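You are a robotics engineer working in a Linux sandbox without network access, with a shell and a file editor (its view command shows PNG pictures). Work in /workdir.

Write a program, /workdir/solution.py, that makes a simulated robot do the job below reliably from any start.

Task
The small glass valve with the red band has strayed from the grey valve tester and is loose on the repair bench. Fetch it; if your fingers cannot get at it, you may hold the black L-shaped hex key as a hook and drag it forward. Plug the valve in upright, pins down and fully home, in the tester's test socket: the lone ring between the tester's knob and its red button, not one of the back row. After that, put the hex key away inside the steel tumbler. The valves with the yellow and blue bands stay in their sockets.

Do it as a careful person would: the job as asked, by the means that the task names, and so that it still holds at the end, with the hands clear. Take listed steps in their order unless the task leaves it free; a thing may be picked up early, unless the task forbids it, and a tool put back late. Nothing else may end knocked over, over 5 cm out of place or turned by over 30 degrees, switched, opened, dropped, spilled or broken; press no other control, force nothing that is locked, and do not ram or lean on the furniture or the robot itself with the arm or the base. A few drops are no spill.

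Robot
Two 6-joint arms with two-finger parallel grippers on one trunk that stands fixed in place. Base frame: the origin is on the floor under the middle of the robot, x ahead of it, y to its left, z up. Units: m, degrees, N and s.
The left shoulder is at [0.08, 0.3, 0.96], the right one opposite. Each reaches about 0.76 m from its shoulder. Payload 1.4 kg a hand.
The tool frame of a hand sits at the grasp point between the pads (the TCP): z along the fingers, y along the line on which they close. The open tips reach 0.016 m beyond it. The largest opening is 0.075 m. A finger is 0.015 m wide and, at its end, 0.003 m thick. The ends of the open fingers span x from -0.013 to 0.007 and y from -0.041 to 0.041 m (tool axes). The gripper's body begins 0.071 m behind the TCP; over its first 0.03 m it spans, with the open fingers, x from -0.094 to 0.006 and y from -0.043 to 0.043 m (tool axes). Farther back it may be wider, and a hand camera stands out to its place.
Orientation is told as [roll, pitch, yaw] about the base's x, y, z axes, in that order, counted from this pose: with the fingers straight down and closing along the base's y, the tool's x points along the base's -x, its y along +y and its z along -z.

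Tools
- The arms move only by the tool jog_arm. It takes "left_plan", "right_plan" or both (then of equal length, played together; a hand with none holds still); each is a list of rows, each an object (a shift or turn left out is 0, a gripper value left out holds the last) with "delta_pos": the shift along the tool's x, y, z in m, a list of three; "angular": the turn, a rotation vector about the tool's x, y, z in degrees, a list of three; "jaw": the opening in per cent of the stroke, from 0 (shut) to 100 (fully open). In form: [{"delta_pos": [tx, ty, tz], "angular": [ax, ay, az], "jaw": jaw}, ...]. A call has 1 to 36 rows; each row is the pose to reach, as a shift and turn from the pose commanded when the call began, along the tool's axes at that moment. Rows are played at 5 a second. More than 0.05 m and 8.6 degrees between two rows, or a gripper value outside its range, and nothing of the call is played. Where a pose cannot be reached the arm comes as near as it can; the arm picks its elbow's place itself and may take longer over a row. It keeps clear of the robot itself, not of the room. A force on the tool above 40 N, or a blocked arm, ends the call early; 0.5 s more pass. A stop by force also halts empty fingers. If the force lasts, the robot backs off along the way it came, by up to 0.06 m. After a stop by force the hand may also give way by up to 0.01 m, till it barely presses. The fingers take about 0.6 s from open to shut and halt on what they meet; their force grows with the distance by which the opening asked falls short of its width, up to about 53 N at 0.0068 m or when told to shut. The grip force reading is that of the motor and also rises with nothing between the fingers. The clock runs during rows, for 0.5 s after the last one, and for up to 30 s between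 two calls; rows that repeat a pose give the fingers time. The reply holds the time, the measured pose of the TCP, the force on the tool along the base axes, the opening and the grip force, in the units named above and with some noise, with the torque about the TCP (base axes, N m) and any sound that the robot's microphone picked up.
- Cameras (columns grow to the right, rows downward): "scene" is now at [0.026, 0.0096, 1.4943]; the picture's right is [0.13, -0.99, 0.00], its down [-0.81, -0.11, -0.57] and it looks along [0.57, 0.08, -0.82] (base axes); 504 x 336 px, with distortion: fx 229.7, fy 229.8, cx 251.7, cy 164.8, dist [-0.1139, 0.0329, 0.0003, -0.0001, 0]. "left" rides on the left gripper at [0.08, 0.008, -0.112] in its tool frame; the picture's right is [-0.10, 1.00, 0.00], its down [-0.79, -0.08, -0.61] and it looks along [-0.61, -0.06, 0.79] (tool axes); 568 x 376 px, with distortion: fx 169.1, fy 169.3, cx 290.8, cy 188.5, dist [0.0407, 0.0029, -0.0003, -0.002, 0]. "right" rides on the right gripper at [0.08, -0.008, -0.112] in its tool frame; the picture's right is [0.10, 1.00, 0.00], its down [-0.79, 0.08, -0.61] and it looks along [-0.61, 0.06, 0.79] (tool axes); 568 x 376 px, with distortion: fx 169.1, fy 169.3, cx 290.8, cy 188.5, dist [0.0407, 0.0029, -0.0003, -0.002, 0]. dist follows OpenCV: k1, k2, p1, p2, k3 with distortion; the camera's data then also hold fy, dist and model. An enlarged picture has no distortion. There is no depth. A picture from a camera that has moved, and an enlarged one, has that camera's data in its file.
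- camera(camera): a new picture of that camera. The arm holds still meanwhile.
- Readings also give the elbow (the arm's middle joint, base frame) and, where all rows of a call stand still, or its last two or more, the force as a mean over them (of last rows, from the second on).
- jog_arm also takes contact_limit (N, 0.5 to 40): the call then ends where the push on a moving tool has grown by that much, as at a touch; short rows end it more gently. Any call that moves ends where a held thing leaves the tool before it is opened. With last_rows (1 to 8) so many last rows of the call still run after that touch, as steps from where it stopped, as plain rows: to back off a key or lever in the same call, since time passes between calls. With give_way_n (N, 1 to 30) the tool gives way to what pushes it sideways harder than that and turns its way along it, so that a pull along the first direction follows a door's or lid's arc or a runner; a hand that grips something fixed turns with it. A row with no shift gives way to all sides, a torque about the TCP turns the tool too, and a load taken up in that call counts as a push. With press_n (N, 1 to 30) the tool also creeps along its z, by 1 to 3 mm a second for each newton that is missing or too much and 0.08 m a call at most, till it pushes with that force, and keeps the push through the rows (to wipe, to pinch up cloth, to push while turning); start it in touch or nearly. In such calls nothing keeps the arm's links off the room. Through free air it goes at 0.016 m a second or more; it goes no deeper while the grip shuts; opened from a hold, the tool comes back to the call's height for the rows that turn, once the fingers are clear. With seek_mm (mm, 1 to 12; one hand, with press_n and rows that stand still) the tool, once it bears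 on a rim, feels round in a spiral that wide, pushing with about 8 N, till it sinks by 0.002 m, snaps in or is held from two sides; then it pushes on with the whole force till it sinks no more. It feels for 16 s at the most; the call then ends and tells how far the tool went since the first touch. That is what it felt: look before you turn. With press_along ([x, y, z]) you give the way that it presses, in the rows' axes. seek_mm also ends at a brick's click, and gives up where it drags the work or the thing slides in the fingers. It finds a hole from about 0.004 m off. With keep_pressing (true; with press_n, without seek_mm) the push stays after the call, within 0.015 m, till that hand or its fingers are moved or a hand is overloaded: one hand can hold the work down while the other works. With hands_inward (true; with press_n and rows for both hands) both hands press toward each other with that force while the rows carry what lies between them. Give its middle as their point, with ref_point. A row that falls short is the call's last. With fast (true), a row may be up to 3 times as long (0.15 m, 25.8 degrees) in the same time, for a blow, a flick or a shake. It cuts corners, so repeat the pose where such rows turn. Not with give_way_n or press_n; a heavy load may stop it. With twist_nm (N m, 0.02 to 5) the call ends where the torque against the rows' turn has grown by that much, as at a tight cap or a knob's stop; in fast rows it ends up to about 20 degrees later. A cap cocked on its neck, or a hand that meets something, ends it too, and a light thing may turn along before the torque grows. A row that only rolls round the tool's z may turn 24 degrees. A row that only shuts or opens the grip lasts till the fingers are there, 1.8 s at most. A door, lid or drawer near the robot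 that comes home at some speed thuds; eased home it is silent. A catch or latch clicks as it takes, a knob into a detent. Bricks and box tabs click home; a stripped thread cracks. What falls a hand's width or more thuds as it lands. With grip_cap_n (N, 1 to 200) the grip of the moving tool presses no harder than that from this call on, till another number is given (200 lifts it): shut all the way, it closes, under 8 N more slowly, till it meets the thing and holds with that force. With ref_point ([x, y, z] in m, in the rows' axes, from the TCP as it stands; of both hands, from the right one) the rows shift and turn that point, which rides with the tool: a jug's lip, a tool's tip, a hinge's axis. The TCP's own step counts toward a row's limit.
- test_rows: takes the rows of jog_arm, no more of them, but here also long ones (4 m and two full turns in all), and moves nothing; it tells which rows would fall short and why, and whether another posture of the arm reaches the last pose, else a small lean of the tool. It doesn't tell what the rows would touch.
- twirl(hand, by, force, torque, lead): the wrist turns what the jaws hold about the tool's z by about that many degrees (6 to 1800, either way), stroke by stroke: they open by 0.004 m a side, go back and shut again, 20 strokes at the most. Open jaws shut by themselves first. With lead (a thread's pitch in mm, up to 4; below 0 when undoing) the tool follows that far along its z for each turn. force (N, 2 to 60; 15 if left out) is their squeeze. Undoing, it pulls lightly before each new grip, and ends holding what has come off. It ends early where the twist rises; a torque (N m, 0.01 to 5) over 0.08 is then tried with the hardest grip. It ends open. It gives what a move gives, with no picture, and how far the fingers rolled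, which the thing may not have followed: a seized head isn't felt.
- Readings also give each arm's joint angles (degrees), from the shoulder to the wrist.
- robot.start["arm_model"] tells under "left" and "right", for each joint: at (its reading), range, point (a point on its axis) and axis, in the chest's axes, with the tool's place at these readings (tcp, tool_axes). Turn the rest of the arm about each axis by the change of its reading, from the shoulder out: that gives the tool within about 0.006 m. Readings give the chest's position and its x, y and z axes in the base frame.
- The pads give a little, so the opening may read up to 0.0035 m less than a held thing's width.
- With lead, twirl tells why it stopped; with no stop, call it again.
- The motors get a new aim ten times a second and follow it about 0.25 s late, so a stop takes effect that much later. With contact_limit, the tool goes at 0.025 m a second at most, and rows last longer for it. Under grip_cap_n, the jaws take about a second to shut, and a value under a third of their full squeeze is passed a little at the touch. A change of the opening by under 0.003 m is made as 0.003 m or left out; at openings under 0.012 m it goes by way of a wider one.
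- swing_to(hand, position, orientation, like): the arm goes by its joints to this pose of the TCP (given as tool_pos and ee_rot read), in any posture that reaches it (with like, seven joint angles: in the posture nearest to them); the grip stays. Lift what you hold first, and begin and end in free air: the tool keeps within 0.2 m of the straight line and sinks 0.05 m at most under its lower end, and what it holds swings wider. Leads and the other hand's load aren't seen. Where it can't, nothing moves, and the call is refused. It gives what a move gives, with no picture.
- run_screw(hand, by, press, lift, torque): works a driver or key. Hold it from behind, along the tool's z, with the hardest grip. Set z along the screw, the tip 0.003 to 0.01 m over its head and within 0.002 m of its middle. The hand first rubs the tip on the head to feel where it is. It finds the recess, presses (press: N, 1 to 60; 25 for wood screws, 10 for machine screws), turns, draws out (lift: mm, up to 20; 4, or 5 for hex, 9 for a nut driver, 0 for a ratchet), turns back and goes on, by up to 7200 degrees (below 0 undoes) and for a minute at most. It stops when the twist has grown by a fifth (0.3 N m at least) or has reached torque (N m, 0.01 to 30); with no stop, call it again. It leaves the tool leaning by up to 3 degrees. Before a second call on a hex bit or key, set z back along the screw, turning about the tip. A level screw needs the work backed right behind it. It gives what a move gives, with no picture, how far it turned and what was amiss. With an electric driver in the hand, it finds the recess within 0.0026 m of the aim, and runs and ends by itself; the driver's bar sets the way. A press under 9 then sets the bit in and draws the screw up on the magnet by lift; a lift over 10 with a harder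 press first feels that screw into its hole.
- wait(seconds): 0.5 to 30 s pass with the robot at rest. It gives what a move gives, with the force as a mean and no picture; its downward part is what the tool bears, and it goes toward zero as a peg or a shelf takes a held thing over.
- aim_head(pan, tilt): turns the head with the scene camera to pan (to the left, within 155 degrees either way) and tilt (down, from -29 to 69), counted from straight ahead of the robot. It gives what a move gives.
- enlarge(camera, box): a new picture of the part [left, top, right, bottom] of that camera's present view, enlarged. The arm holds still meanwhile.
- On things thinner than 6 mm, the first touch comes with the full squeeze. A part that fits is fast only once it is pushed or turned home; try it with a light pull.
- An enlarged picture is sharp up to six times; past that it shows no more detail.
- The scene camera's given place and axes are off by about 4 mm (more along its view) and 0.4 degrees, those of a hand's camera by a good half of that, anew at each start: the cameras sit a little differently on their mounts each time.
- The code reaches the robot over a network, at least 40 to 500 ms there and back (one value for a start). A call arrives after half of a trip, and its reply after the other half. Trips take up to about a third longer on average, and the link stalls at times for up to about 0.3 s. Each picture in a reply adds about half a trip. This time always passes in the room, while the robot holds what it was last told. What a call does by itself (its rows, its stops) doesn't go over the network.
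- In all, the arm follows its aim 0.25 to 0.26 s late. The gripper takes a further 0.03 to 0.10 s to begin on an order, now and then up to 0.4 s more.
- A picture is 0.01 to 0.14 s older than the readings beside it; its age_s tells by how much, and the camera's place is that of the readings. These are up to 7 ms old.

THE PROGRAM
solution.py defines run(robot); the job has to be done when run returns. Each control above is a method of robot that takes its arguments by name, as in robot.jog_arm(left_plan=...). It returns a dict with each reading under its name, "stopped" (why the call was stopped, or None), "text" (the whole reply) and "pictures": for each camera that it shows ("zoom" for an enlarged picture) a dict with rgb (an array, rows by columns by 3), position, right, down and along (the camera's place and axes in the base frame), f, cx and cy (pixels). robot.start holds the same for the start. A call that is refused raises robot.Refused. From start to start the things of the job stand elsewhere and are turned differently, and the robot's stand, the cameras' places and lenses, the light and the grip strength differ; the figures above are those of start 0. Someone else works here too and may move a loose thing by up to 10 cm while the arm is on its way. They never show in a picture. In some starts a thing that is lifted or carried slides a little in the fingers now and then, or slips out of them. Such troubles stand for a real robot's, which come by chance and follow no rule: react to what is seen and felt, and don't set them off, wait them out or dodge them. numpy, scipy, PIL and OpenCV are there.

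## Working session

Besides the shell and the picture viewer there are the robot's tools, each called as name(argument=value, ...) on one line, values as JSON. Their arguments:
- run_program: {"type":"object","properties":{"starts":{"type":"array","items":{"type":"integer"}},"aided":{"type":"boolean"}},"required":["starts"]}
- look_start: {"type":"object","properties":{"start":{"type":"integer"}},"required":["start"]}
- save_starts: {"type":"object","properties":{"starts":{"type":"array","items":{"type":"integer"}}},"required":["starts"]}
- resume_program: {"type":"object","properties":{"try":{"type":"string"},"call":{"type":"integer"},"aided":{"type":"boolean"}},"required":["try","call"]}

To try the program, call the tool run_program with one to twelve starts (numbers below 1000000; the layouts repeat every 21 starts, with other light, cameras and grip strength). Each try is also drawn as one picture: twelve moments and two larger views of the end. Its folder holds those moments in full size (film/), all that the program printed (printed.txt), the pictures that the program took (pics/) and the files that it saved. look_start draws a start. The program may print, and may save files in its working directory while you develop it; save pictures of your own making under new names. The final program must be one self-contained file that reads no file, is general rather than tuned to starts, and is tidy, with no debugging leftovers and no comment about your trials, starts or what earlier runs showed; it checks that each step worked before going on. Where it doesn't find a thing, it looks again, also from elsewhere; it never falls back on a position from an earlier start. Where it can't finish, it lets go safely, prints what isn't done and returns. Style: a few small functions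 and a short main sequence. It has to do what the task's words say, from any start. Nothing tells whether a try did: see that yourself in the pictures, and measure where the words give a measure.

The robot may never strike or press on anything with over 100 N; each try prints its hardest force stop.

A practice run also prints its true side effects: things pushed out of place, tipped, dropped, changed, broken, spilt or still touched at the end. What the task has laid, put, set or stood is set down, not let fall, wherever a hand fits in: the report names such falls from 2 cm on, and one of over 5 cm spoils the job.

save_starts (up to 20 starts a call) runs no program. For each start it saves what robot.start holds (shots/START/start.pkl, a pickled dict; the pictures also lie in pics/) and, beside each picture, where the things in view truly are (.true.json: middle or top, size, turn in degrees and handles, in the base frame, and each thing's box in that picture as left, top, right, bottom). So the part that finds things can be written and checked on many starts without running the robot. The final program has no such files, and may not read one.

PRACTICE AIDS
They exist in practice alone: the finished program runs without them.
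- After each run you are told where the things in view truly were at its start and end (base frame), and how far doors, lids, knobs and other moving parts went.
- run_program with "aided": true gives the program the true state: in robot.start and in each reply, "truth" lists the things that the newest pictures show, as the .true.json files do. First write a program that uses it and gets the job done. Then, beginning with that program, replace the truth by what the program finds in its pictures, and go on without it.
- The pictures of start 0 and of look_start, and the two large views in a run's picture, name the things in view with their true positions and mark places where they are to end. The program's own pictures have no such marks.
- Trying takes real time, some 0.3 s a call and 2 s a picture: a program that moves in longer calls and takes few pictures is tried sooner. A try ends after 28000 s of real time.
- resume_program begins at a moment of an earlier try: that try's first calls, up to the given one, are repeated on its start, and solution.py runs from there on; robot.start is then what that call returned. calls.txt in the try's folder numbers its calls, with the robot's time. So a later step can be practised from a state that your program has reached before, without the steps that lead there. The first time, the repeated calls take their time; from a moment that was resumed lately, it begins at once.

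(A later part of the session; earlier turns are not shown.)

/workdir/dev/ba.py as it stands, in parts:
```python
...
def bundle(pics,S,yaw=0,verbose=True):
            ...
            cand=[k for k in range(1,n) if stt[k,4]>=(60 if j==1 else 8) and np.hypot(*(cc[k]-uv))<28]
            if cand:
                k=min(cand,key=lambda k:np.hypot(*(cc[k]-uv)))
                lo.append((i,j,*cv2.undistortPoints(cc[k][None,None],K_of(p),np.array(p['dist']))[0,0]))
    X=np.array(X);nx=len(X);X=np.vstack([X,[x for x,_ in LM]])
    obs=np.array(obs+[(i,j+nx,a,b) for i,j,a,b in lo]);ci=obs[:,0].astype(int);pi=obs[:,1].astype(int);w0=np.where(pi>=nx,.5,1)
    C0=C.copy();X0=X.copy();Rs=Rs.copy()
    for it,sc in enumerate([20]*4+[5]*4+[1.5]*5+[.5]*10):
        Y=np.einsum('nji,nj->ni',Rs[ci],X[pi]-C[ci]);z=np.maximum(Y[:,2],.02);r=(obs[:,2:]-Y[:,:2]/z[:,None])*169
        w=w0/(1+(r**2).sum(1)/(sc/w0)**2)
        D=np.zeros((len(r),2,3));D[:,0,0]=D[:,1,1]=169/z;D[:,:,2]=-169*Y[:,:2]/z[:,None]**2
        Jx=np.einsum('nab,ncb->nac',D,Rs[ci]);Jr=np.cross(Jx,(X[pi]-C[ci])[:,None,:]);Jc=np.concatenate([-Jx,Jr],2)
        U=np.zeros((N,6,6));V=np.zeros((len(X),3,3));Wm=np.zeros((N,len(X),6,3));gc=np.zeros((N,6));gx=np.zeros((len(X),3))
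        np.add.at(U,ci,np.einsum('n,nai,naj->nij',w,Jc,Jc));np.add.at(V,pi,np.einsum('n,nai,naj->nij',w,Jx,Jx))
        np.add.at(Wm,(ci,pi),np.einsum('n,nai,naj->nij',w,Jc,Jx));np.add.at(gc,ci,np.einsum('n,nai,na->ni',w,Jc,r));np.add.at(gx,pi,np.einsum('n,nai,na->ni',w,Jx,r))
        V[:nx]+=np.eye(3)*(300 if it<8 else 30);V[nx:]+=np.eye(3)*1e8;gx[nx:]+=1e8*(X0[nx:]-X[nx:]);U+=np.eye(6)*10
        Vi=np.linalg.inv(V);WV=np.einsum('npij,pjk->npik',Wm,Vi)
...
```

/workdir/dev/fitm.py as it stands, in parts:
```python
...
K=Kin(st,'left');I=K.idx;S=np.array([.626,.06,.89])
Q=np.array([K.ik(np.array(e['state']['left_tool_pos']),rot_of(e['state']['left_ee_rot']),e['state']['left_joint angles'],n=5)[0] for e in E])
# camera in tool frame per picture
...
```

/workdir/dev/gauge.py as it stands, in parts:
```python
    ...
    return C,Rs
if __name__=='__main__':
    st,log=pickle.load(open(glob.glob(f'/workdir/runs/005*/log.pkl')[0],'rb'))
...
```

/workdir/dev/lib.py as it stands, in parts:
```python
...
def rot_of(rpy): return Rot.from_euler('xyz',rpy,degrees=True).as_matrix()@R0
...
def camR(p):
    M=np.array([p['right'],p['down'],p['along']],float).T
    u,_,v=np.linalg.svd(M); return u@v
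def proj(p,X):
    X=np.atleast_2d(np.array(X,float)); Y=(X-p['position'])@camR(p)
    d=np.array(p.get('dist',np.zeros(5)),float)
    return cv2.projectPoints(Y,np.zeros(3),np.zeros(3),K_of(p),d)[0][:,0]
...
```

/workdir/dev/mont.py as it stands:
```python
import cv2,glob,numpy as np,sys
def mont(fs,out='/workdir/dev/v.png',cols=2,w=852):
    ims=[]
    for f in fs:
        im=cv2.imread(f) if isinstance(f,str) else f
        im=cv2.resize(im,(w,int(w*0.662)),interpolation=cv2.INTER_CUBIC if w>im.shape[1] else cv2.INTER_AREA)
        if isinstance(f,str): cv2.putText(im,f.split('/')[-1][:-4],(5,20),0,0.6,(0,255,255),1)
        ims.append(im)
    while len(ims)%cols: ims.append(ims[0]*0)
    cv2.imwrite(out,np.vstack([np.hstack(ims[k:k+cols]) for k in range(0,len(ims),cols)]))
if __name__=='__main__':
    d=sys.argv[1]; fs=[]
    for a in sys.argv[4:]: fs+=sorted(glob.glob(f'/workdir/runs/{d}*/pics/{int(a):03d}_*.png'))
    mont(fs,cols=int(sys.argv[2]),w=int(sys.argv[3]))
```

run_program(starts=[0,21,42])

```text
start 0: the program ran to its end; ended at 113 s after 155 calls; force stops 0; side effects: none; picture: runs/006_start0/film.png
truly, at the start (base frame, m): banded valve middle [0.7, 0.32, 0.853], turned 0.0 degrees; valve tester test socket middle [0.626, 0.06, 0.892], turned -90.0 degrees; hex key middle [0.509, 0.281, 0.822], turned 118.0 degrees; steel tumbler middle [0.524, -0.029, 0.864], turned 42.0 degrees; pickup winder crank middle [0.548, -0.37, 0.895], turned to 0.0 degrees (shut 0.0, open 360.0); heater voltage knob middle [0.626, 0.155, 0.899], turned to 0.0 degrees (shut 0.0, open 120.0); valve tester power switch middle [0.626, -0.14, 0.896], turned to -7.0 degrees (shut -7.0, open 7.0); shorts test button middle [0.621, -0.085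, 0.894], slid to -0.0 (shut 0.0, open 0.003); pickup bobbin middle [0.716, -0.34, 0.895], turned to 0.0 degrees (shut 0.0, open 360.0); crimping lever middle [0.599, -0.55, 1.007], turned to -50.0 degrees (shut -50.0, open 3.0); emission test button middle [0.621, -0.03, 0.894], slid to -0.0 (shut 0.0, open 0.003); small parts drawer middle [0.636, 0.5, 0.716], slid to 0.0 (shut 0.0, open 0.3); banded valve middle [0.741, 0.13, 0.918], turned -90.0 degrees; solder reel middle [0.766, 0.42, 0.834], turned 0.0 degrees; waxing sponge middle [0.536, -0.67, 0.836]; banded valve middle [0.741, 0.08, 0.918], turned -90.0 degrees
truly, at the end (base frame, m): banded valve middle [0.7, 0.32, 0.853], turned 0.0 degrees; valve tester test socket middle [0.626, 0.06, 0.892], turned -90.0 degrees; hex key middle [0.509, 0.281, 0.822], turned 118.0 degrees; steel tumbler middle [0.524, -0.029, 0.864], turned 42.0 degrees; pickup winder crank middle [0.548, -0.37, 0.895], turned to 0.0 degrees (shut 0.0, open 360.0); turns counter reset button middle [0.608, -0.34, 0.944], slid to -0.0 (shut 0.0, open 0.003); crimping lever middle [0.599, -0.55, 1.007], turned to -50.0 degrees (shut -50.0, open 3.0); valve tester power switch middle [0.626, -0.14, 0.896], turned to -7.0 degrees (shut -7.0, open 7.0); heater voltage knob middle [0.626, 0.155, 0.899], turned to 0.0 degrees (shut 0.0, open 120.0); shorts test button middle [0.621, -0.085, 0.894], slid to -0.0 (shut 0.0, open 0.003); waxing sponge middle [0.536, -0.67, 0.836]; small parts drawer middle [0.636, 0.5, 0.716], slid to 0.0 (shut 0.0, open 0.3)
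truly, parts that move: pickup winder crank turns from 0 (shut) to 360 (open) degrees: 0 at the start, 0 to 0 on the way, 0 at the end; heater voltage knob turns from 0 (shut) to 120 (open) degrees: 0 at the start, 0 to 0 on the way, 0 at the end; valve tester power switch turns from -7 (shut) to 7 (open) degrees: -7 at the start, -7 to -7 on the way, -7 at the end; shorts test button slides from 0 (shut) to 3 (open) mm: -0 at the start, -0 to -0 on the way, -0 at the end; pickup bobbin turns from 0 (shut) to 360 (open) degrees: 0 at the start, 0 to 0 on the way, 0 at the end; crimping lever turns from -50 (shut) to 3 (open) degrees: -50 at the start, -50 to -50 on the way, -50 at the end; emission test button slides from 0 (shut) to 3 (open) mm: -0 at the start, -0 to -0 on the way, -0 at the end; small parts drawer slides from 0 (shut) to 300 (open) mm: 0 at the start, 0 to 0 on the way, 0 at the end
move right err mm [ 3.1 -0.7  0.3] deg [-0.2 -0.3 -0.4] F [2.2, 0.8, 2.1] None []
move left err mm [ 0.  -0.1 -4.6] deg [-0.1  0.7 -0.3] F [2.9, -0.2, 0.5] None []

start 21: the program ran to its end; ended at 121 s after 155 calls; force stops 0; side effects: none; picture: runs/006_start21/film.png
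truly, at the start (base frame, m): banded valve middle [0.7, 0.32, 0.853], turned 0.0 degrees; valve tester test socket middle [0.626, 0.06, 0.892], turned -90.0 degrees; hex key middle [0.509, 0.281, 0.822], turned 118.0 degrees; steel tumbler middle [0.524, -0.029, 0.864], turned 42.0 degrees; pickup winder crank middle [0.548, -0.37, 0.895], turned to 0.0 degrees (shut 0.0, open 360.0); turns counter reset button middle [0.608, -0.34, 0.944], slid to -0.0 (shut 0.0, open 0.003); heater voltage knob middle [0.626, 0.155, 0.899], turned to 0.0 degrees (shut 0.0, open 120.0); valve tester power switch middle [0.626, -0.14, 0.896], turned to -7.0 degrees (shut -7.0, open 7.0); shorts test button middle [0.621, -0.085, 0.894], slid to -0.0 (shut 0.0, open 0.003); pickup bobbin middle [0.716, -0.34, 0.895], turned to 0.0 degrees (shut 0.0, open 360.0); crimping lever middle [0.599, -0.55, 1.007], turned to -50.0 degrees (shut -50.0, open 3.0); emission test button middle [0.621, -0.03, 0.894], slid to -0.0 (shut 0.0, open 0.003); small parts drawer middle [0.636, 0.5, 0.716], slid to 0.0 (shut 0.0, open 0.3); banded valve middle [0.741, 0.13, 0.918], turned -90.0 degrees; solder reel middle [0.766, 0.42, 0.834], turned 0.0 degrees; waxing sponge middle [0.536, -0.67, 0.836]
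truly, at the end (base frame, m): banded valve middle [0.7, 0.32, 0.853], turned 0.0 degrees; valve tester test socket middle [0.626, 0.06, 0.892], turned -90.0 degrees; hex key middle [0.509, 0.281, 0.822], turned 118.0 degrees; steel tumbler middle [0.524, -0.029, 0.864], turned 42.0 degrees; pickup winder crank middle [0.548, -0.37, 0.895], turned to 0.0 degrees (shut 0.0, open 360.0); turns counter reset button middle [0.608, -0.34, 0.944], slid to -0.0 (shut 0.0, open 0.003); crimping lever middle [0.599, -0.55, 1.007], turned to -50.0 degrees (shut -50.0, open 3.0); valve tester power switch middle [0.626, -0.14, 0.896], turned to -7.0 degrees (shut -7.0, open 7.0); heater voltage knob middle [0.626, 0.155, 0.899], turned to 0.0 degrees (shut 0.0, open 120.0); shorts test button middle [0.621, -0.085, 0.894], slid to -0.0 (shut 0.0, open 0.003); waxing sponge middle [0.536, -0.67, 0.836]; small parts drawer middle [0.636, 0.5, 0.716], slid to 0.0 (shut 0.0, open 0.3)
truly, parts that move: pickup winder crank turns from 0 (shut) to 360 (open) degrees: 0 at the start, 0 to 0 on the way, 0 at the end; turns counter reset button slides from 0 (shut) to 3 (open) mm: -0 at the start, -0 to -0 on the way, -0 at the end; heater voltage knob turns from 0 (shut) to 120 (open) degrees: 0 at the start, 0 to 0 on the way, 0 at the end; valve tester power switch turns from -7 (shut) to 7 (open) degrees: -7 at the start, -7 to -7 on the way, -7 at the end; shorts test button slides from 0 (shut) to 3 (open) mm: -0 at the start, -0 to -0 on the way, -0 at the end; pickup bobbin turns from 0 (shut) to 360 (open) degrees: 0 at the start, 0 to 0 on the way, 0 at the end; crimping lever turns from -50 (shut) to 3 (open) degrees: -50 at the start, -50 to -50 on the way, -50 at the end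; emission test button slides from 0 (shut) to 3 (open) mm: -0 at the start, -0 to -0 on the way, -0 at the end
move right err mm [ 1.4 -0.8  0.4] deg [-0.3  0.1 -0.2] F [2.3, 1.4, 1.2] None []
move left err mm [-0.4 -1.2 -7. ] deg [-0.3  0.7 -0.3] F [-2.0, -0.1, -3.4] None []

start 42: the program ran to its end; ended at 179 s after 155 calls; force stops 0; side effects: none; picture: runs/006_start42/film.png
truly, at the start (base frame, m): banded valve middle [0.7, 0.32, 0.853], turned 0.0 degrees; valve tester test socket middle [0.626, 0.06, 0.892], turned -90.0 degrees; hex key middle [0.509, 0.281, 0.822], turned 118.0 degrees; steel tumbler middle [0.524, -0.029, 0.864], turned 42.0 degrees; pickup winder crank middle [0.548, -0.37, 0.895], turned to 0.0 degrees (shut 0.0, open 360.0); heater voltage knob middle [0.626, 0.155, 0.899], turned to 0.0 degrees (shut 0.0, open 120.0); valve tester power switch middle [0.626, -0.14, 0.896], turned to -7.0 degrees (shut -7.0, open 7.0); shorts test button middle [0.621, -0.085, 0.894], slid to -0.0 (shut 0.0, open 0.003); pickup bobbin middle [0.716, -0.34, 0.895], turned to 0.0 degrees (shut 0.0, open 360.0); crimping lever middle [0.599, -0.55, 1.007], turned to -50.0 degrees (shut -50.0, open 3.0); emission test button middle [0.621, -0.03, 0.894], slid to -0.0 (shut 0.0, open 0.003); small parts drawer middle [0.636, 0.5, 0.716], slid to 0.0 (shut 0.0, open 0.3); banded valve middle [0.741, 0.13, 0.918], turned -90.0 degrees; solder reel middle [0.766, 0.42, 0.834], turned 0.0 degrees; waxing sponge middle [0.536, -0.67, 0.836]; banded valve middle [0.741, 0.08, 0.918], turned -90.0 degrees
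truly, at the end (base frame, m): banded valve middle [0.7, 0.32, 0.853], turned 0.0 degrees; valve tester test socket middle [0.626, 0.06, 0.892], turned -90.0 degrees; hex key middle [0.509, 0.281, 0.822], turned 118.0 degrees; steel tumbler middle [0.524, -0.029, 0.864], turned 42.0 degrees; pickup winder crank middle [0.548, -0.37, 0.895], turned to 0.0 degrees (shut 0.0, open 360.0); turns counter reset button middle [0.608, -0.34, 0.944], slid to -0.0 (shut 0.0, open 0.003); crimping lever middle [0.599, -0.55, 1.007], turned to -50.0 degrees (shut -50.0, open 3.0); valve tester power switch middle [0.626, -0.14, 0.896], turned to -7.0 degrees (shut -7.0, open 7.0); heater voltage knob middle [0.626, 0.155, 0.899], turned to 0.0 degrees (shut 0.0, open 120.0); shorts test button middle [0.621, -0.085, 0.894], slid to -0.0 (shut 0.0, open 0.003); waxing sponge middle [0.536, -0.67, 0.836]; small parts drawer middle [0.636, 0.5, 0.716], slid to 0.0 (shut 0.0, open 0.3)
truly, parts that move: pickup winder crank turns from 0 (shut) to 360 (open) degrees: 0 at the start, 0 to 0 on the way, 0 at the end; heater voltage knob turns from 0 (shut) to 120 (open) degrees: 0 at the start, 0 to 0 on the way, 0 at the end; valve tester power switch turns from -7 (shut) to 7 (open) degrees: -7 at the start, -7 to -7 on the way, -7 at the end; shorts test button slides from 0 (shut) to 3 (open) mm: -0 at the start, -0 to -0 on the way, -0 at the end; pickup bobbin turns from 0 (shut) to 360 (open) degrees: 0 at the start, 0 to 0 on the way, 0 at the end; crimping lever turns from -50 (shut) to 3 (open) degrees: -50 at the start, -50 to -50 on the way, -50 at the end; emission test button slides from 0 (shut) to 3 (open) mm: -0 at the start, -0 to -0 on the way, -0 at the end; small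 parts drawer slides from 0 (shut) to 300 (open) mm: 0 at the start, 0 to 0 on the way, 0 at the end
move right err mm [3.2 0.3 0. ] deg [-0.5 -0.3 -0.4] F [0.0, 1.1, 0.2] None []
move left err mm [ 1.3 -0.9 -6.1] deg [-0.4  1.  -0.1] F [0.5, 1.0, -2.6] None []
```

```bash
cd /workdir/dev; python3 - <<'E'
from lib import *
from mont import mont
st,log=pickle.load(open('/workdir/runs/006_start21/log.pkl','rb'))
P=[e['reply']['pictures']['left']['rgb'][:,:,::-1] for e in log if e['tag']=='cal']
Z=[e['reply']['pictures']['zoom']['rgb'][:,:,::-1] for e in log if e['tag']=='z']
mont(P[5::8][:5]+Z[0:2]+Z[6:8],cols=3,w=568)
E
```

```text
(no output)
```

View /workdir/dev/v.png

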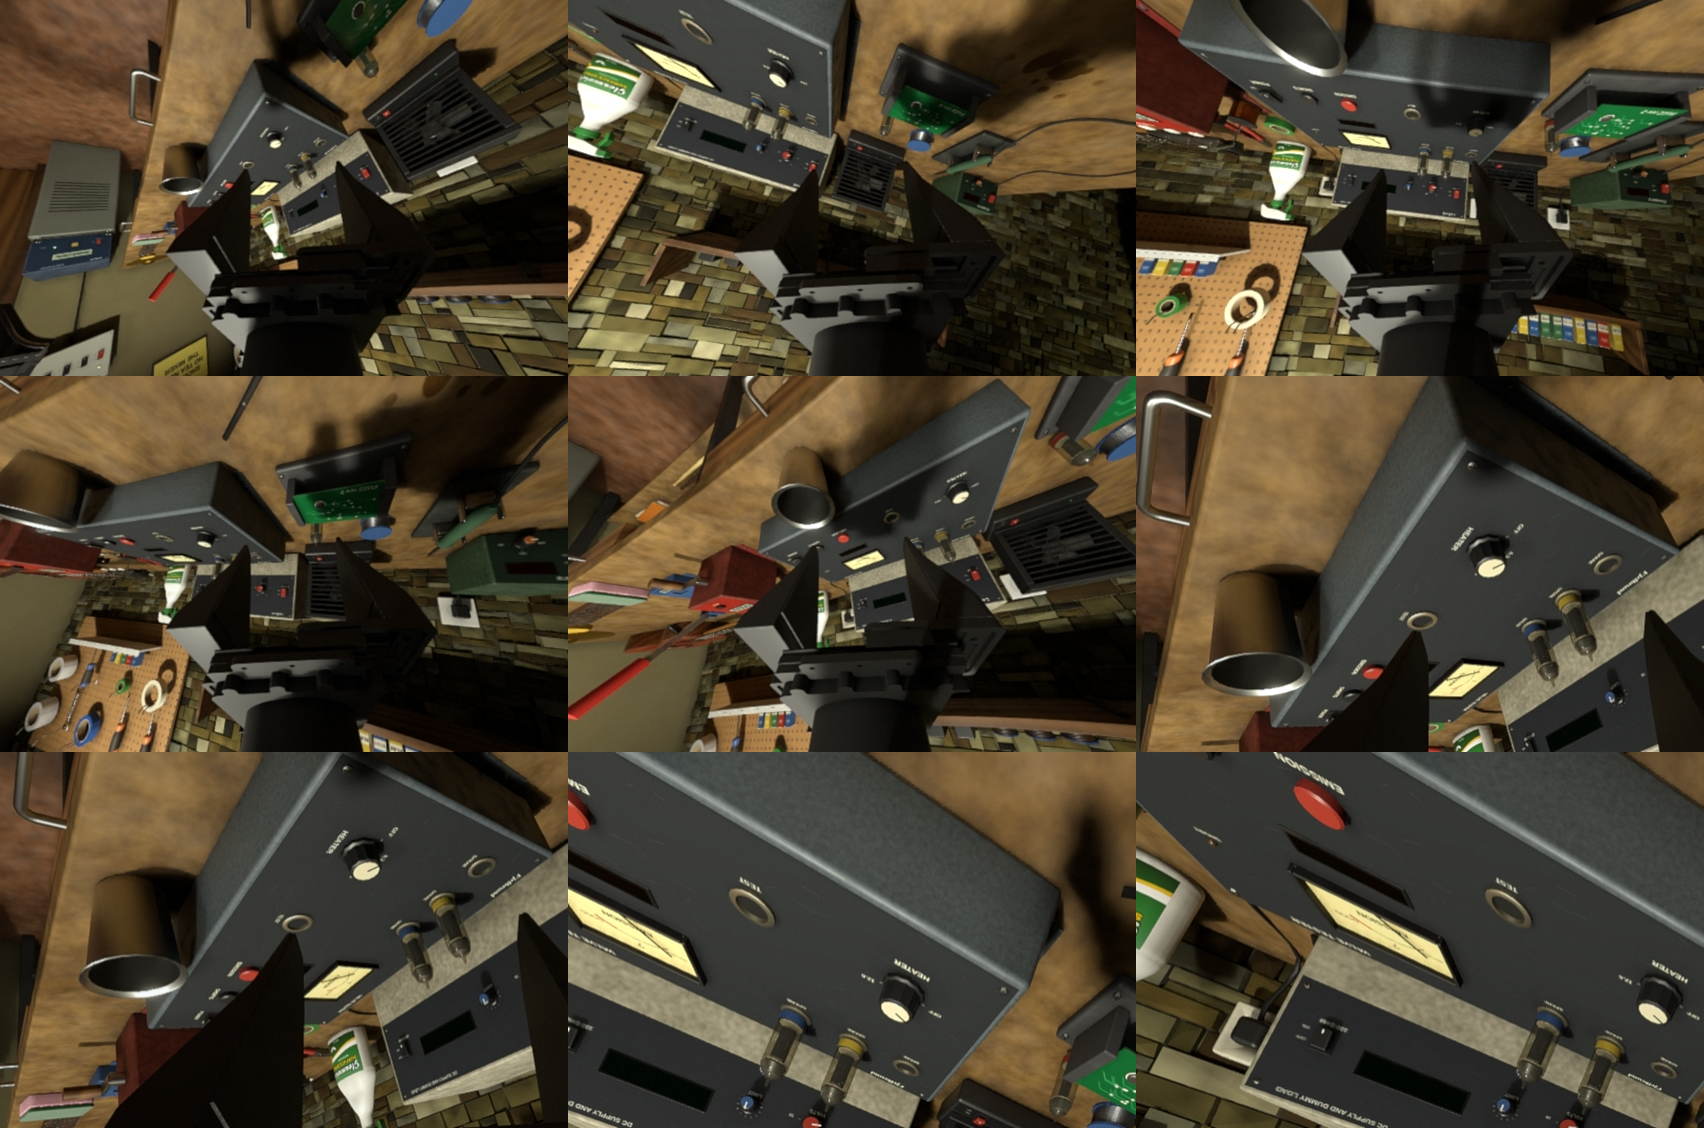

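```bash
cd /workdir/dev; cat > lm.py <<'E'
from lib import *
from scipy.optimize import least_squares
np.set_printoptions(precision=2,suppress=True,linewidth=200)
def setpose(p,c,R): return dict(p,position=c,right=R[:,0],down=R[:,1],along=R[:,2])
def disc(r,n=24):
    a=np.arange(n)*2*np.pi/n;N=np.c_[np.cos(a),np.sin(a),0*a];return r*N,N
def oblong(a,b,n=8):
    t=np.linspace(-.85,.85,n);P=[];N=[]
    for s in(1,-1):
        P+=[[s*a,b*u,0] for u in t]+[[a*u,s*b,0] for u in t];N+=[[s,0,0]]*n+[[0,s,0]]*n
    return np.array(P),np.array(N,float)
# name: centre, [(outline, z near, z far, polarity)]
MARKS={'meter':([.1,-.1],[(oblong(.0245,.0425),.011,.008,1)]),
 'button':([-.005,-.09],[(disc(.0098),.001,.007,1)]),
 'knob':([0,.095],[(disc(.0095),.0185,.0185,1)]),
 'socket':([0,0],[(disc(.0127),.0005,.002,1),(disc(.0088),.0025,.001,-1)]),
 'spare':([.115,.12],[(disc(.0127),.0005,.002,1),(disc(.0088),.0025,.001,-1)])}
def mark_edges(name,S,Rz,eye,M=None):
    c,parts=(M or MARKS)[name];c=S+Rz@np.r_[c,0];P=[];T=[];sg=[]
    for (p,n),zn,zf,s in parts:
        p=c+p@Rz.T;n=n@Rz.T;near=((eye-p)*n).sum(1)>0
        p[:,2]+=np.where(near,zn,zf);P.append(p);T.append(np.cross([0,0,1],n)*s)
    return np.vstack(P),np.vstack(T)
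def slopes(p,sig=.8):
    L=cv2.GaussianBlur(np.log(p['rgb'][...,0].astype(np.float32)+15),(0,0),sig)
    return np.stack([cv2.Scharr(L,-1,1,0),cv2.Scharr(L,-1,0,1)],-1)/32
def edges2d(p,P,T):
    uv=proj(p,P);t=proj(p,P+1e-4*T)-uv;w=np.linalg.norm(t,axis=1);return uv,np.c_[t[:,1],-t[:,0]]/w[:,None],w/w.sum()
def samp(G,uv): 
    sh=uv.shape[:-1];u=uv.reshape(-1,sh[-1],2).astype(np.float32)
    return cv2.remap(G,u,None,cv2.INTER_CUBIC).reshape(*sh,-1)
def match(G,uv,n,w,reach):
    s=np.zeros(2)
    for r,step in((reach,1),(1,.25),(.25,.0625)):
        a=np.arange(-r,r+1e-6,step);S=s+np.stack(np.meshgrid(a,a),-1).reshape(-1,2)
        g=samp(G,uv[None]+S[:,None]);m=np.linalg.norm(g,axis=2);d=(g*n).sum(2)
        sc=(d*np.abs(d)/(m+.02)**(1.5))@w;i=sc.argmax();s=S[i]
    return s,((d[i]>.8*m[i])&(m[i]>.03))@w
def measure(p,S,Rz,M=None):
    G=slopes(p);R=camR(p);c=p['position'];sig=np.r_[[.02]*3,[.07]*3];obs=[]
    cam=lambda z:setpose(p,c+z[:3],Rot.from_rotvec(z[3:]).as_matrix()@R)
    z=np.zeros(6);Pz=np.diag(sig**2);H,W=G.shape[:2]
    for name in list(MARKS)*2:
        obs=[o for o in obs if o[0]!=name]
        q=cam(z);P,T=mark_edges(name,S,Rz,q['position'],M);X=P.mean(0)
        if ((P-q['position'])@camR(q))[:,2].min()<.04: continue
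        u=proj(q,X)[0]
        if not(5<u[0]<W-5 and 5<u[1]<H-5):continue
        J=np.array([(proj(cam(z+1e-4*e),X)[0]-u)/1e-4 for e in np.eye(6)]).T
        reach=int(min(60,3*np.sqrt(np.linalg.eigvalsh(J@Pz@J.T)[1])+3))
        s,ql=match(G,*edges2d(q,P,T),reach)
        if ql<.7: continue
        obs.append((name,X,u+s,ql))
        r=least_squares(lambda z:np.r_[(proj(cam(z),[o[1] for o in obs])-[o[2] for o in obs]).ravel()/.5,z/sig],z);z=r.x;Pz=np.linalg.inv(r.jac.T@r.jac)
    return obs,cam(z),(np.abs(r.fun[:-6]).max()*.5 if obs else 9),z
if __name__=='__main__':
    from mont import mont
    S=np.array([.626,.06,.89]);out={};ims=[]
    for s in(0,21,42):
        st,log=pickle.load(open(f'/workdir/runs/006_start{s}/log.pkl','rb'));out[s]=[];line=''
        for e in log:
            if e['tag'] not in('cal','z'):continue
            p=list(e['reply']['pictures'].values())[0]
            if e['tag']=='z': p=dict(p)
            obs,q,res,z=measure(p,S,np.eye(3))
            line+=f"{e['tag'][0]}{len(obs)}:{res:.1f} "
            out[s].append((e['state'],{k:v for k,v in p.items() if k!='rgb'},obs,res,e['tag']))
        print(s,line)
    pickle.dump(out,open('obs006.pkl','wb'))
E
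time python3 lm.py
```

```text
0 c4:0.5 c2:0.0 c4:0.4 c4:0.6 c4:0.7 c5:2.3 z4:2.1 z2:0.0 c4:0.2 c5:1.4 c3:0.2 c3:0.1 c4:0.1 c3:0.1 z3:0.1 z3:0.6 c4:0.5 c3:0.0 c3:0.1 c2:0.0 c4:0.2 c3:0.0 z0:9.0 z0:9.0 c2:0.1 c4:0.2 c4:0.1 c4:0.2 c1:0.0 c4:0.2 z4:1.8 z5:2.6 c4:0.2 c1:0.0 c3:0.1 c3:0.1 c3:0.1 c3:0.1 z3:0.1 z3:0.1 c4:0.7 c4:1.6 c5:1.3 c5:1.5 c1:0.0 c5:1.8 z4:1.4 z4:1.1 c4:0.2 c1:0.0 c4:0.2 c4:0.4 c4:0.1 c4:0.1 z4:0.4 z4:0.4 c3:0.1 c4:0.1 
21 c4:0.2 c4:0.2 c4:0.2 c5:0.9 c5:1.3 c4:0.3 z4:0.8 z4:2.2 c1:0.0 c5:1.4 c4:0.4 c4:0.6 c2:0.0 c3:0.1 z2:0.0 z2:0.0 c4:0.6 c3:0.1 c3:0.1 c3:0.1 c4:0.2 c3:0.0 z0:9.0 z0:9.0 c2:0.1 c4:0.2 c4:0.2 c4:0.2 c1:0.0 c4:0.2 z4:1.7 z5:2.4 c4:0.1 c1:0.0 c3:0.1 c3:0.1 c3:0.1 c3:0.1 z3:0.1 z3:0.1 c5:1.8 c4:1.7 c5:1.3 c5:1.5 c1:0.0 c5:1.7 z4:1.3 z4:1.1 c4:0.1 c5:0.9 c4:0.1 c5:1.7 c5:2.2 c5:2.2 z2:0.5 z2:0.0 c4:0.4 c4:0.7 
42 c4:0.4 c2:0.0 c4:0.4 c5:1.7 c5:2.4 c5:2.3 z4:2.8 z2:0.0 c5:1.0 c5:1.3 c3:0.2 c4:0.1 c4:0.1 c3:0.1 z4:1.7 z3:0.7 c4:0.6 c3:0.0 c3:0.1 c3:0.1 c4:0.2 c3:0.0 z0:9.0 z0:9.0 c2:0.1 c4:0.1 c4:0.1 c4:0.1 c1:0.0 c4:0.2 z4:1.8 z5:2.6 c4:0.2 c1:0.0 c3:0.1 c4:0.1 c4:0.1 c3:0.1 z3:0.1 z3:0.1 c5:2.0 c4:1.7 c4:1.1 c5:1.6 c1:0.0 c5:1.7 z4:1.3 z3:0.1 c5:1.1 c1:0.0 c5:1.4 c4:0.4 c4:0.1 c4:0.1 z4:0.3 z4:0.4 c4:0.8 c4:0.1 
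real	0m14.790s
user	0m25.403s
sys	0m0.566s
```

```bash
cd /workdir/dev; cat > fit2.py <<'E'
from lm import *
import sys
D=pickle.load(open('obs006.pkl','rb'));S=np.array([.626,.06,.89]);names=list(MARKS)
def fkv(K,Q):
    N=len(Q);R=np.tile(np.eye(3),(N,1,1));t=np.zeros((N,3));P=[];A=[]
    for j,i in enumerate(K.idx):
        a=K.ax[i]/np.linalg.norm(K.ax[i]);P.append(R@K.pt[i]+t);A.append(R@a)
        Ri=Rot.from_rotvec(np.outer(np.radians(Q[:,j]-K.at[i]),a)).as_matrix()
        t=t+np.einsum('nij,nj->ni',R,K.pt[i]-Ri@K.pt[i]);R=R@Ri
    return R@K.tcp+t,R@K.R,P,A
def grav(K,Q):
    p,R,P,A=fkv(K,Q)
    com=[(P[1]+P[2])/2,(P[2]+P[3])/2,(P[3]+P[4])/2,P[5],P[5]+0.06*R[:,:,2]];m=[1.4,1.0,.45,.4,.7]
    return np.array([0*Q[:,0]]+[sum((A[j]*np.cross(com[k]-P[j],[0,0,-9.81*m[k]])).sum(1) for k in range(j-1,5)) for j in range(1,6)]).T
data={}
for s,L in D.items():
    st=pickle.load(open(f'/workdir/runs/006_start{s}/log.pkl','rb'))[0];K=Kin(st,'left')
    Q=np.array([K.ik(np.array(a['left_tool_pos']),rot_of(a['left_ee_rot']),a['left_joint angles'],n=5)[0][K.idx] for a,*_ in L])
    sg=np.zeros_like(Q)
    for i in range(1,len(Q)): sg[i]=np.clip(sg[i-1]+np.where(np.abs(Q[i]-Q[i-1])>.5,Q[i]-Q[i-1],0)/.3,-1,1)
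    p0,R0_,_,_=fkv(K,Q);c=np.einsum('nji,nj->ni',R0_,np.array([l[1]['position'] for l in L])-p0);Rc=R0_.transpose(0,2,1)@np.array([camR(l[1]) for l in L])
    O=[(i,names.index(o[0]),o[1],(ray(l[1],o[2])@camR(l[1]))[0,:2],l[1]['f']) for i,l in enumerate(L) if len(l[2])>=3 for o in l[2]]
    data[s]=dict(K=K,Q=Q,G=grav(K,Q),sg=sg,c=c,Rc=Rc,i=np.array([o[0] for o in O]),j=np.array([o[1] for o in O]),X=np.array([o[2] for o in O]),n=np.array([o[3] for o in O]),f=np.array([o[4] for o in O]))
    if s==0: print('G range',data[s]['G'].min(0),data[s]['G'].max(0))
def campose(d,z):
    p,R,_,_=fkv(d['K'],d['Q']+z[:6]+z[6:12]*d['G']+z[18:24]*d['sg']+z[24:30]*np.tanh(d['G']/.1))
    return p+np.einsum('nij,nj->ni',R,d['c']+z[12:15]/1e3),R@Rot.from_rotvec(z[15:18],degrees=True).as_matrix()@d['Rc'],p,R
def resid(d,z,g):
    C,R,_,_=campose(d,z);Y=np.einsum('nji,nj->ni',R[d['i']],d['X']+g.reshape(-1,3)[d['j']]/1e3-C[d['i']])
    return (Y[:,:2]/Y[:,2:]-d['n'])*np.sqrt(d['f']*169)[:,None]
gs=np.array([[10,10,10],[.3,.3,1],[.3,.3,2],[.1,.1,.3],[.5,.5,.3]]).ravel();NZ=30
def run(name,sig):
    def res(x):
        g=x[-15:];return np.concatenate([resid(d,x[NZ*k:NZ*k+NZ],g).ravel()/.3 for k,d in enumerate(data.values())]+[x[:-15]/np.tile(sig,3),g/gs])
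    x=np.zeros(3*NZ+15);x=least_squares(res,x,loss='soft_l1',x_scale=np.r_[np.tile(sig,3),gs],max_nfev=40).x
    print('==',name,'geom',x[-15:])
    for k,d in enumerate(data.values()):
        z=x[NZ*k:NZ*k+NZ];e=np.linalg.norm(resid(d,z,x[-15:]),axis=1)
        print(' res med %.2f p90 %.2f'%(np.median(e),np.percentile(e,90)),'off',z[:6],'sag',z[7:11],'cam',z[12:18],'back',z[18:24],'gb',z[25:29])
    return x
t=1e-4
if __name__=='__main__':
  run('off',np.r_[[3]*6,[t]*6,[2]*3,[.2]*3,[t]*6,[t]*6])
  run('sag',np.r_[[3]*6,[2]*6,[2]*3,[.2]*3,[t]*6,[t]*6])
  run('sag+cam',np.r_[[3]*6,[2]*6,[20]*3,[4]*3,[t]*6,[t]*6])
  x=run('all',np.r_[[3]*6,[2]*6,[20]*3,[4]*3,[.3]*6,[.5]*6])
E
time python3 fit2.py
```

```text
G range [ 0.    4.98  5.45  0.57 -0.15 -0.  ] [ 0.   11.94  6.57  1.5   0.29  0.  ]
== off geom [-11.3   -0.18  -5.86 -18.85  -0.69   2.43 -19.94   1.5    0.32 -19.32   0.06   0.88 -20.05   1.31  -0.56]
 res med 1.05 p90 2.40 off [-0.17  1.67 -1.57  6.5  -0.61 -1.9 ] sag [-0.  0.  0. -0.] cam [ 3.57  0.69 -3.38 -0.2  -0.38 -0.03] back [-0. -0.  0.  0.  0. -0.] gb [ 0. -0.  0. -0.]
 res med 0.88 p90 2.03 off [-0.25  1.58 -1.23  6.24 -0.61 -2.31] sag [-0.  0.  0.  0.] cam [-0.19 -0.26 -0.76 -0.09 -0.15  0.03] back [-0. -0.  0.  0.  0.  0.] gb [ 0. -0.  0.  0.]
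 res med 1.07 p90 2.28 off [-0.08  1.46 -1.3   6.4  -0.53 -1.95] sag [-0.  0.  0. -0.] cam [ 3.81 -2.73 -1.99 -0.1  -0.49  0.05] back [-0. -0.  0. -0.  0. -0.] gb [ 0. -0.  0. -0.]
== sag geom [ -8.09  -0.47  -7.39 -16.27  -1.02   0.44 -17.12   1.48  -1.86 -16.8    0.06  -0.99 -17.1    1.75  -1.72]
 res med 0.92 p90 2.14 off [-0.23  1.86  0.05  5.15 -0.53 -2.01] sag [-0.03 -0.31  1.3   0.58] cam [ 5.94  1.13  1.47 -0.1  -0.63 -0.04] back [-0. -0.  0.  0.  0. -0.] gb [0. 0. 0. 0.]
 res med 0.91 p90 1.87 off [-0.34  1.66  2.21  4.43 -0.59 -2.37] sag [-0.04 -0.56  1.55  0.79] cam [ 1.95 -0.36  4.03 -0.03 -0.37  0.02] back [-0. -0.  0.  0.  0.  0.] gb [0. 0. 0. 0.]
 res med 0.98 p90 2.06 off [-0.3   0.93  1.27  4.75 -0.64 -2.15] sag [ 0.   -0.38  1.41  0.92] cam [ 5.24 -2.94  3.73 -0.07 -0.62  0.04] back [-0. -0.  0. -0.  0. -0.] gb [0. 0. 0. 0.]
== sag+cam geom [ -7.58  -0.49  -7.55 -15.81  -1.07   0.16 -16.72   1.53  -2.23 -16.38   0.06  -1.3  -16.61   1.86  -2.01]
 res med 0.90 p90 2.15 off [ -0.24   1.85   0.33   5.    -0.54 -12.68] sag [-0.03 -0.34  1.37  0.65] cam [  5.73 -23.     1.88  -0.16  -0.67 -10.71] back [-0. -0.  0.  0.  0. -0.] gb [0. 0. 0. 0.]
 res med 0.92 p90 1.87 off [-0.38  1.64  2.3   4.33 -0.6  -0.22] sag [-0.04 -0.57  1.59  0.88] cam [ 1.85  4.38  4.5  -0.02 -0.41  2.17] back [-0. -0.  0.  0.  0. -0.] gb [0. 0. 0. 0.]
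 res med 1.01 p90 2.07 off [-0.34  0.92  1.35  4.67 -0.67 -1.39] sag [ 0.   -0.39  1.44  1.  ] cam [ 5.45 -1.25  4.15 -0.07 -0.66  0.81] back [-0. -0.  0. -0.  0. -0.] gb [0. 0. 0. 0.]
== all geom [ -1.66  -1.34  -8.04 -10.75  -1.83  -0.67 -12.51   2.17  -3.27 -11.86   0.06  -2.21 -11.31   2.62  -3.13]
 res med 0.86 p90 1.96 off [-0.5   1.56 -2.    5.18 -0.69 -8.4 ] sag [-0.03  0.06  0.89 -0.18] cam [  6.02 -13.01   4.09  -0.06  -0.55  -6.38] back [-0.07 -0.    0.05  0.03 -0.01 -0.01] gb [ 0.04 -0.05  0.07  0.27]
 res med 0.70 p90 1.73 off [-0.59  1.43 -0.28  4.49 -0.72 -1.24] sag [-0.03 -0.15  1.13 -1.  ] cam [ 1.88  2.72  6.72  0.08 -0.28  1.2 ] back [-0.08 -0.04  0.02  0.03 -0.   -0.01] gb [ 0.04 -0.01  0.07  0.41]
 res med 0.86 p90 2.02 off [-0.62  0.49 -1.22  4.9  -0.81 -3.4 ] sag [0.02 0.06 0.97 0.32] cam [ 5.18 -5.88  6.93 -0.05 -0.5  -1.11] back [-0.07 -0.04  0.04 -0.01 -0.01 -0.06] gb [ 0.01 -0.03  0.07  0.25]
real	0m11.967s
user	0m23.128s
sys	0m0.075s
```

```bash
cd /workdir/dev; cat > geo.py <<'E'
from lm import *
D=pickle.load(open('obs006.pkl','rb'));S=np.array([.626,.06,.89]);names=list(MARKS)
L=[l for s in D for l in D[s] if len(l[2])==5];print(len(L))
def pose(l,g):
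    p=l[1];R=camR(p);c=p['position'];X=np.array([o[1]+g[names.index(o[0])]/1e3 for o in l[2]]);n=(ray(p,[o[2] for o in l[2]])@R)[:,:2]
    ok,rv,tv=cv2.solvePnP(X,n,np.eye(3),None,cv2.Rodrigues(R.T)[0],(-R.T@c)[:,None].copy(),True)
    Rt=cv2.Rodrigues(rv)[0];Y=X@Rt.T+tv.T
    return ((Y[:,:2]/Y[:,2:]-n)*np.sqrt(p['f']*169)).ravel(),-Rt.T@tv[:,0],Rt.T
gs=np.array([[10,10,10],[.2,.2,.5],[.1,.1,1],[.1,.1,.1],[.2,.2,.1]]).ravel()
r=least_squares(lambda g:np.concatenate([pose(l,g.reshape(5,3))[0]/.2 for l in L]+[g/gs]),np.zeros(15),diff_step=None,x_scale=gs,loss='soft_l1',jac='3-point')
g=r.x.reshape(5,3);print(g,np.median(np.abs(r.fun[:-15]))*.2)
for l in D[42]:
    if len(l[2])>=4 and l[4]=='cal':
        e,c,R=pose(l,g);p=l[1];s=l[0];dR=R@camR(p).T;tcp=np.array(s['left_tool_pos']);tt=c+dR@(tcp-p['position'])
        print(len(l[2]),'%.2f'%np.abs(e).max(),np.array(s['left_joint angles'])[[0,1,3,4,5,6]],'dTCP',(tt-tcp)*1e3,'dR',Rot.from_matrix(dR).as_rotvec(degrees=True))
E
time python3 geo.py
```

```text
29Traceback (most recent call last):
  File "/workdir/dev/geo.py", line 10, in <module>
    r=least_squares(lambda g:np.concatenate([pose(l,g.reshape(5,3))[0]/.2 for l in L]+[g/gs]),np.zeros(15),diff_step=None,x_scale=gs,loss='soft_l1',jac='3-point')
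    return func(*args, **kwargs)
    vector_fun = VectorFunction(
        fun_wrapped,
    ...<6 lines>...
        workers=workers
    )
    self._update_fun()
    ~~~~~~~~~~~~~~~~^^
    self.f = self.fun_wrapped(xp_copy(self.x))
             ~~~~~~~~~~~~~~~~^^^^^^^^^^^^^^^^^
    return np.atleast_1d(self.fun(x))
                         ~~~~~~~~^^^
    return self.f(x, *self.args, **self.kwargs)
           ~~~~~~^^^^^^^^^^^^^^^^^^^^^^^^^^^^^^
  File "/workdir/dev/geo.py", line 10, in <lambda>
    r=least_squares(lambda g:np.concatenate([pose(l,g.reshape(5,3))[0]/.2 for l in L]+[g/gs]),np.zeros(15),diff_step=None,x_scale=gs,loss='soft_l1',jac='3-point')
                                             ~~~~^^^^^^^^^^^^^^^^^^
  File "/workdir/dev/geo.py", line 6, in pose
    ok,rv,tv=cv2.solvePnP(X,n,np.eye(3),None,cv2.Rodrigues(R.T)[0],(-R.T@c)[:,None].copy(),True)
             ~~~~~~~~~~~~^^^^^^^^^^^^^^^^^^^^^^^^^^^^^^^^^^^^^^^^^^^^^^^^^^^^^^^^^^^^^^^^^^^^^^^
cv2.error: OpenCV(4.12.0) /io/opencv/modules/calib3d/src/solvepnp.cpp:835: error: (-215:Assertion failed) ( (npoints >= 4) || (npoints == 3 && flags == SOLVEPNP_ITERATIVE && useExtrinsicGuess) || (npoints >= 3 && flags == SOLVEPNP_SQPNP) ) && npoints == std::max(ipoints.checkVector(2, CV_32F), ipoints.checkVector(2, CV_64F)) in function 'solvePnPGeneric'


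real	0m0.471s
user	0m0.608s
sys	0m0.054s
```

```bash
cd /workdir/dev; sed -i 's/@R)\[:,:2\]$/@R)[:,:2].copy()/' geo.py; time python3 geo.py 2>&1 | tail -40
```

```text
29
[[ 6.2   0.37 -8.67]
 [ 0.24  0.06  0.36]
 [ 0.03  0.01  0.42]
 [-0.11 -0.02 -0.02]
 [ 0.02  0.    0.01]] 0.07557297786570122
4 0.08 [-1.8 23.5 70.  70.6 89.4 25.3] dTCP [-2.85 -7.22 -1.14] dR [ 0.88  5.66 -2.1 ]
4 0.04 [-4.2 29.1 63.1 63.8 85.4  6.9] dTCP [-5.78 -7.38 -3.06] dR [ 1.19  5.56 -1.77]
5 0.07 [ 8.5 37.2 51.7 52.2 82.3 15.9] dTCP [ -2.45  -2.3  -14.8 ] dR [ 2.78  5.64 -1.96]
5 0.10 [-1.6 42.1 43.3 50.5 72.7  7.3] dTCP [ -3.59  -3.11 -15.55] dR [ 1.93  5.49 -1.25]
5 0.19 [ 9.3 38.9 52.9 38.6 55.4  4. ] dTCP [  0.47  -2.09 -19.58] dR [ 2.75  4.54 -1.28]
5 0.17 [19.5 20.9 69.5 48.4 74.4 -3.2] dTCP [  0.07   1.53 -16.26] dR [ 3.67  4.92 -1.88]
5 0.19 [ 20.8  23.6  66.1  51.4  77.  -19. ] dTCP [  0.98   4.51 -15.38] dR [ 3.7   4.96 -1.58]
4 0.24 [-12.   10.6  81.3  53.6  78.9  -4.4] dTCP [-6.07 -8.05 -5.13] dR [ 0.93  5.16 -1.48]
4 0.16 [-4.8  9.3 85.6 57.6 94.2 -2.6] dTCP [-2.77 -7.07 -4.81] dR [ 0.76  6.13 -2.04]
4 0.19 [ 2.9 13.6 92.9 32.4 86.6 32.6] dTCP [  4.01  -1.6  -15.85] dR [ 2.04  6.26 -2.22]
4 0.01 [15.1  7.1 91.9 31.6 96.  26.1] dTCP [  1.83   0.15 -17.21] dR [ 3.96  5.83 -1.58]
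4 0.10 [ 38.5  13.9  83.3  30.5 102.4  12.7] dTCP [  5.63   5.31 -23.58] dR [ 6.36  4.22 -1.54]
4 0.05 [35.8 21.6 77.4 30.  93.1 23.8] dTCP [  4.45   6.29 -23.2 ] dR [ 5.85  4.2  -1.89]
4 0.05 [ 26.3  20.9  77.9  35.4 103.3  33.9] dTCP [  3.88   4.81 -20.43] dR [ 5.03  5.82 -1.85]
4 0.03 [ 15.5  -4.5 105.7  27.5 103.4  46.6] dTCP [  4.37  -0.07 -18.71] dR [ 3.88  6.25 -1.55]
4 0.15 [28.5  1.  97.1 28.9 91.5 46.1] dTCP [  4.53   2.35 -21.58] dR [ 5.62  4.58 -1.21]
4 0.38 [-11.5   6.4 106.7  17.   64.3  21. ] dTCP [ -2.01  -8.33 -10.14] dR [ 1.44  5.1  -1.08]
4 0.24 [-10.8  13.7  99.9  24.8  71.8  15. ] dTCP [-0.87 -6.12 -9.55] dR [ 0.99  5.25 -1.4 ]
5 0.27 [ 9.5 24.6 81.1 15.8 69.9 -0.7] dTCP [  3.23  -2.73 -21.79] dR [ 3.34  5.14 -1.38]
4 0.11 [ 12.8  25.   87.7  10.1  72.3 -57. ] dTCP [  3.63   3.01 -24.6 ] dR [ 3.27  5.21 -1.34]
4 0.12 [ 15.1   1.2  98.4  48.8  71.  -63.7] dTCP [ -0.37   3.04 -12.57] dR [ 2.63  5.04 -1.65]
5 0.17 [  9.4 -10.  113.   25.4  66.9 -64.1] dTCP [  1.93  -0.85 -19.44] dR [ 2.9   5.07 -1.67]
5 0.22 [ 28.9   8.   94.   31.6  78.8 -21.9] dTCP [  2.99   7.04 -19.27] dR [ 4.6   4.36 -1.69]
5 0.10 [  7.1  17.   72.4  49.5  80.9 -35.7] dTCP [ -0.6   -2.23 -14.49] dR [ 2.44  5.44 -1.96]
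5 0.10 [ -4.2  30.9  58.1  41.4  82.2 -29.9] dTCP [ -1.25  -7.34 -15.85] dR [ 1.78  5.94 -1.72]
4 0.12 [  1.8  46.8  33.3  60.4  95.4 -25.1] dTCP [-15.84   0.7  -11.71] dR [ 2.57  5.71 -1.23]
4 0.03 [ 33.8  45.7  35.6  69.  101.5  11.1] dTCP [ -1.88  10.35 -17.48] dR [ 4.98  5.37 -1.9 ]
4 0.14 [29.5 36.4 45.6 65.6 88.6 43.5] dTCP [ -0.52   5.77 -18.65] dR [ 4.96  4.5  -1.88]
4 0.38 [ 7.9 45.  32.7 75.3 95.6 37.5] dTCP [ -4.48   0.56 -15.03] dR [ 1.64  5.84 -1.8 ]
4 0.06 [36.3 23.1 66.7 56.3 97.3  2.8] dTCP [  3.05   4.9  -12.16] dR [ 5.09  3.8  -1.69]
real	0m4.836s
user	0m4.978s
sys	0m0.043s
```

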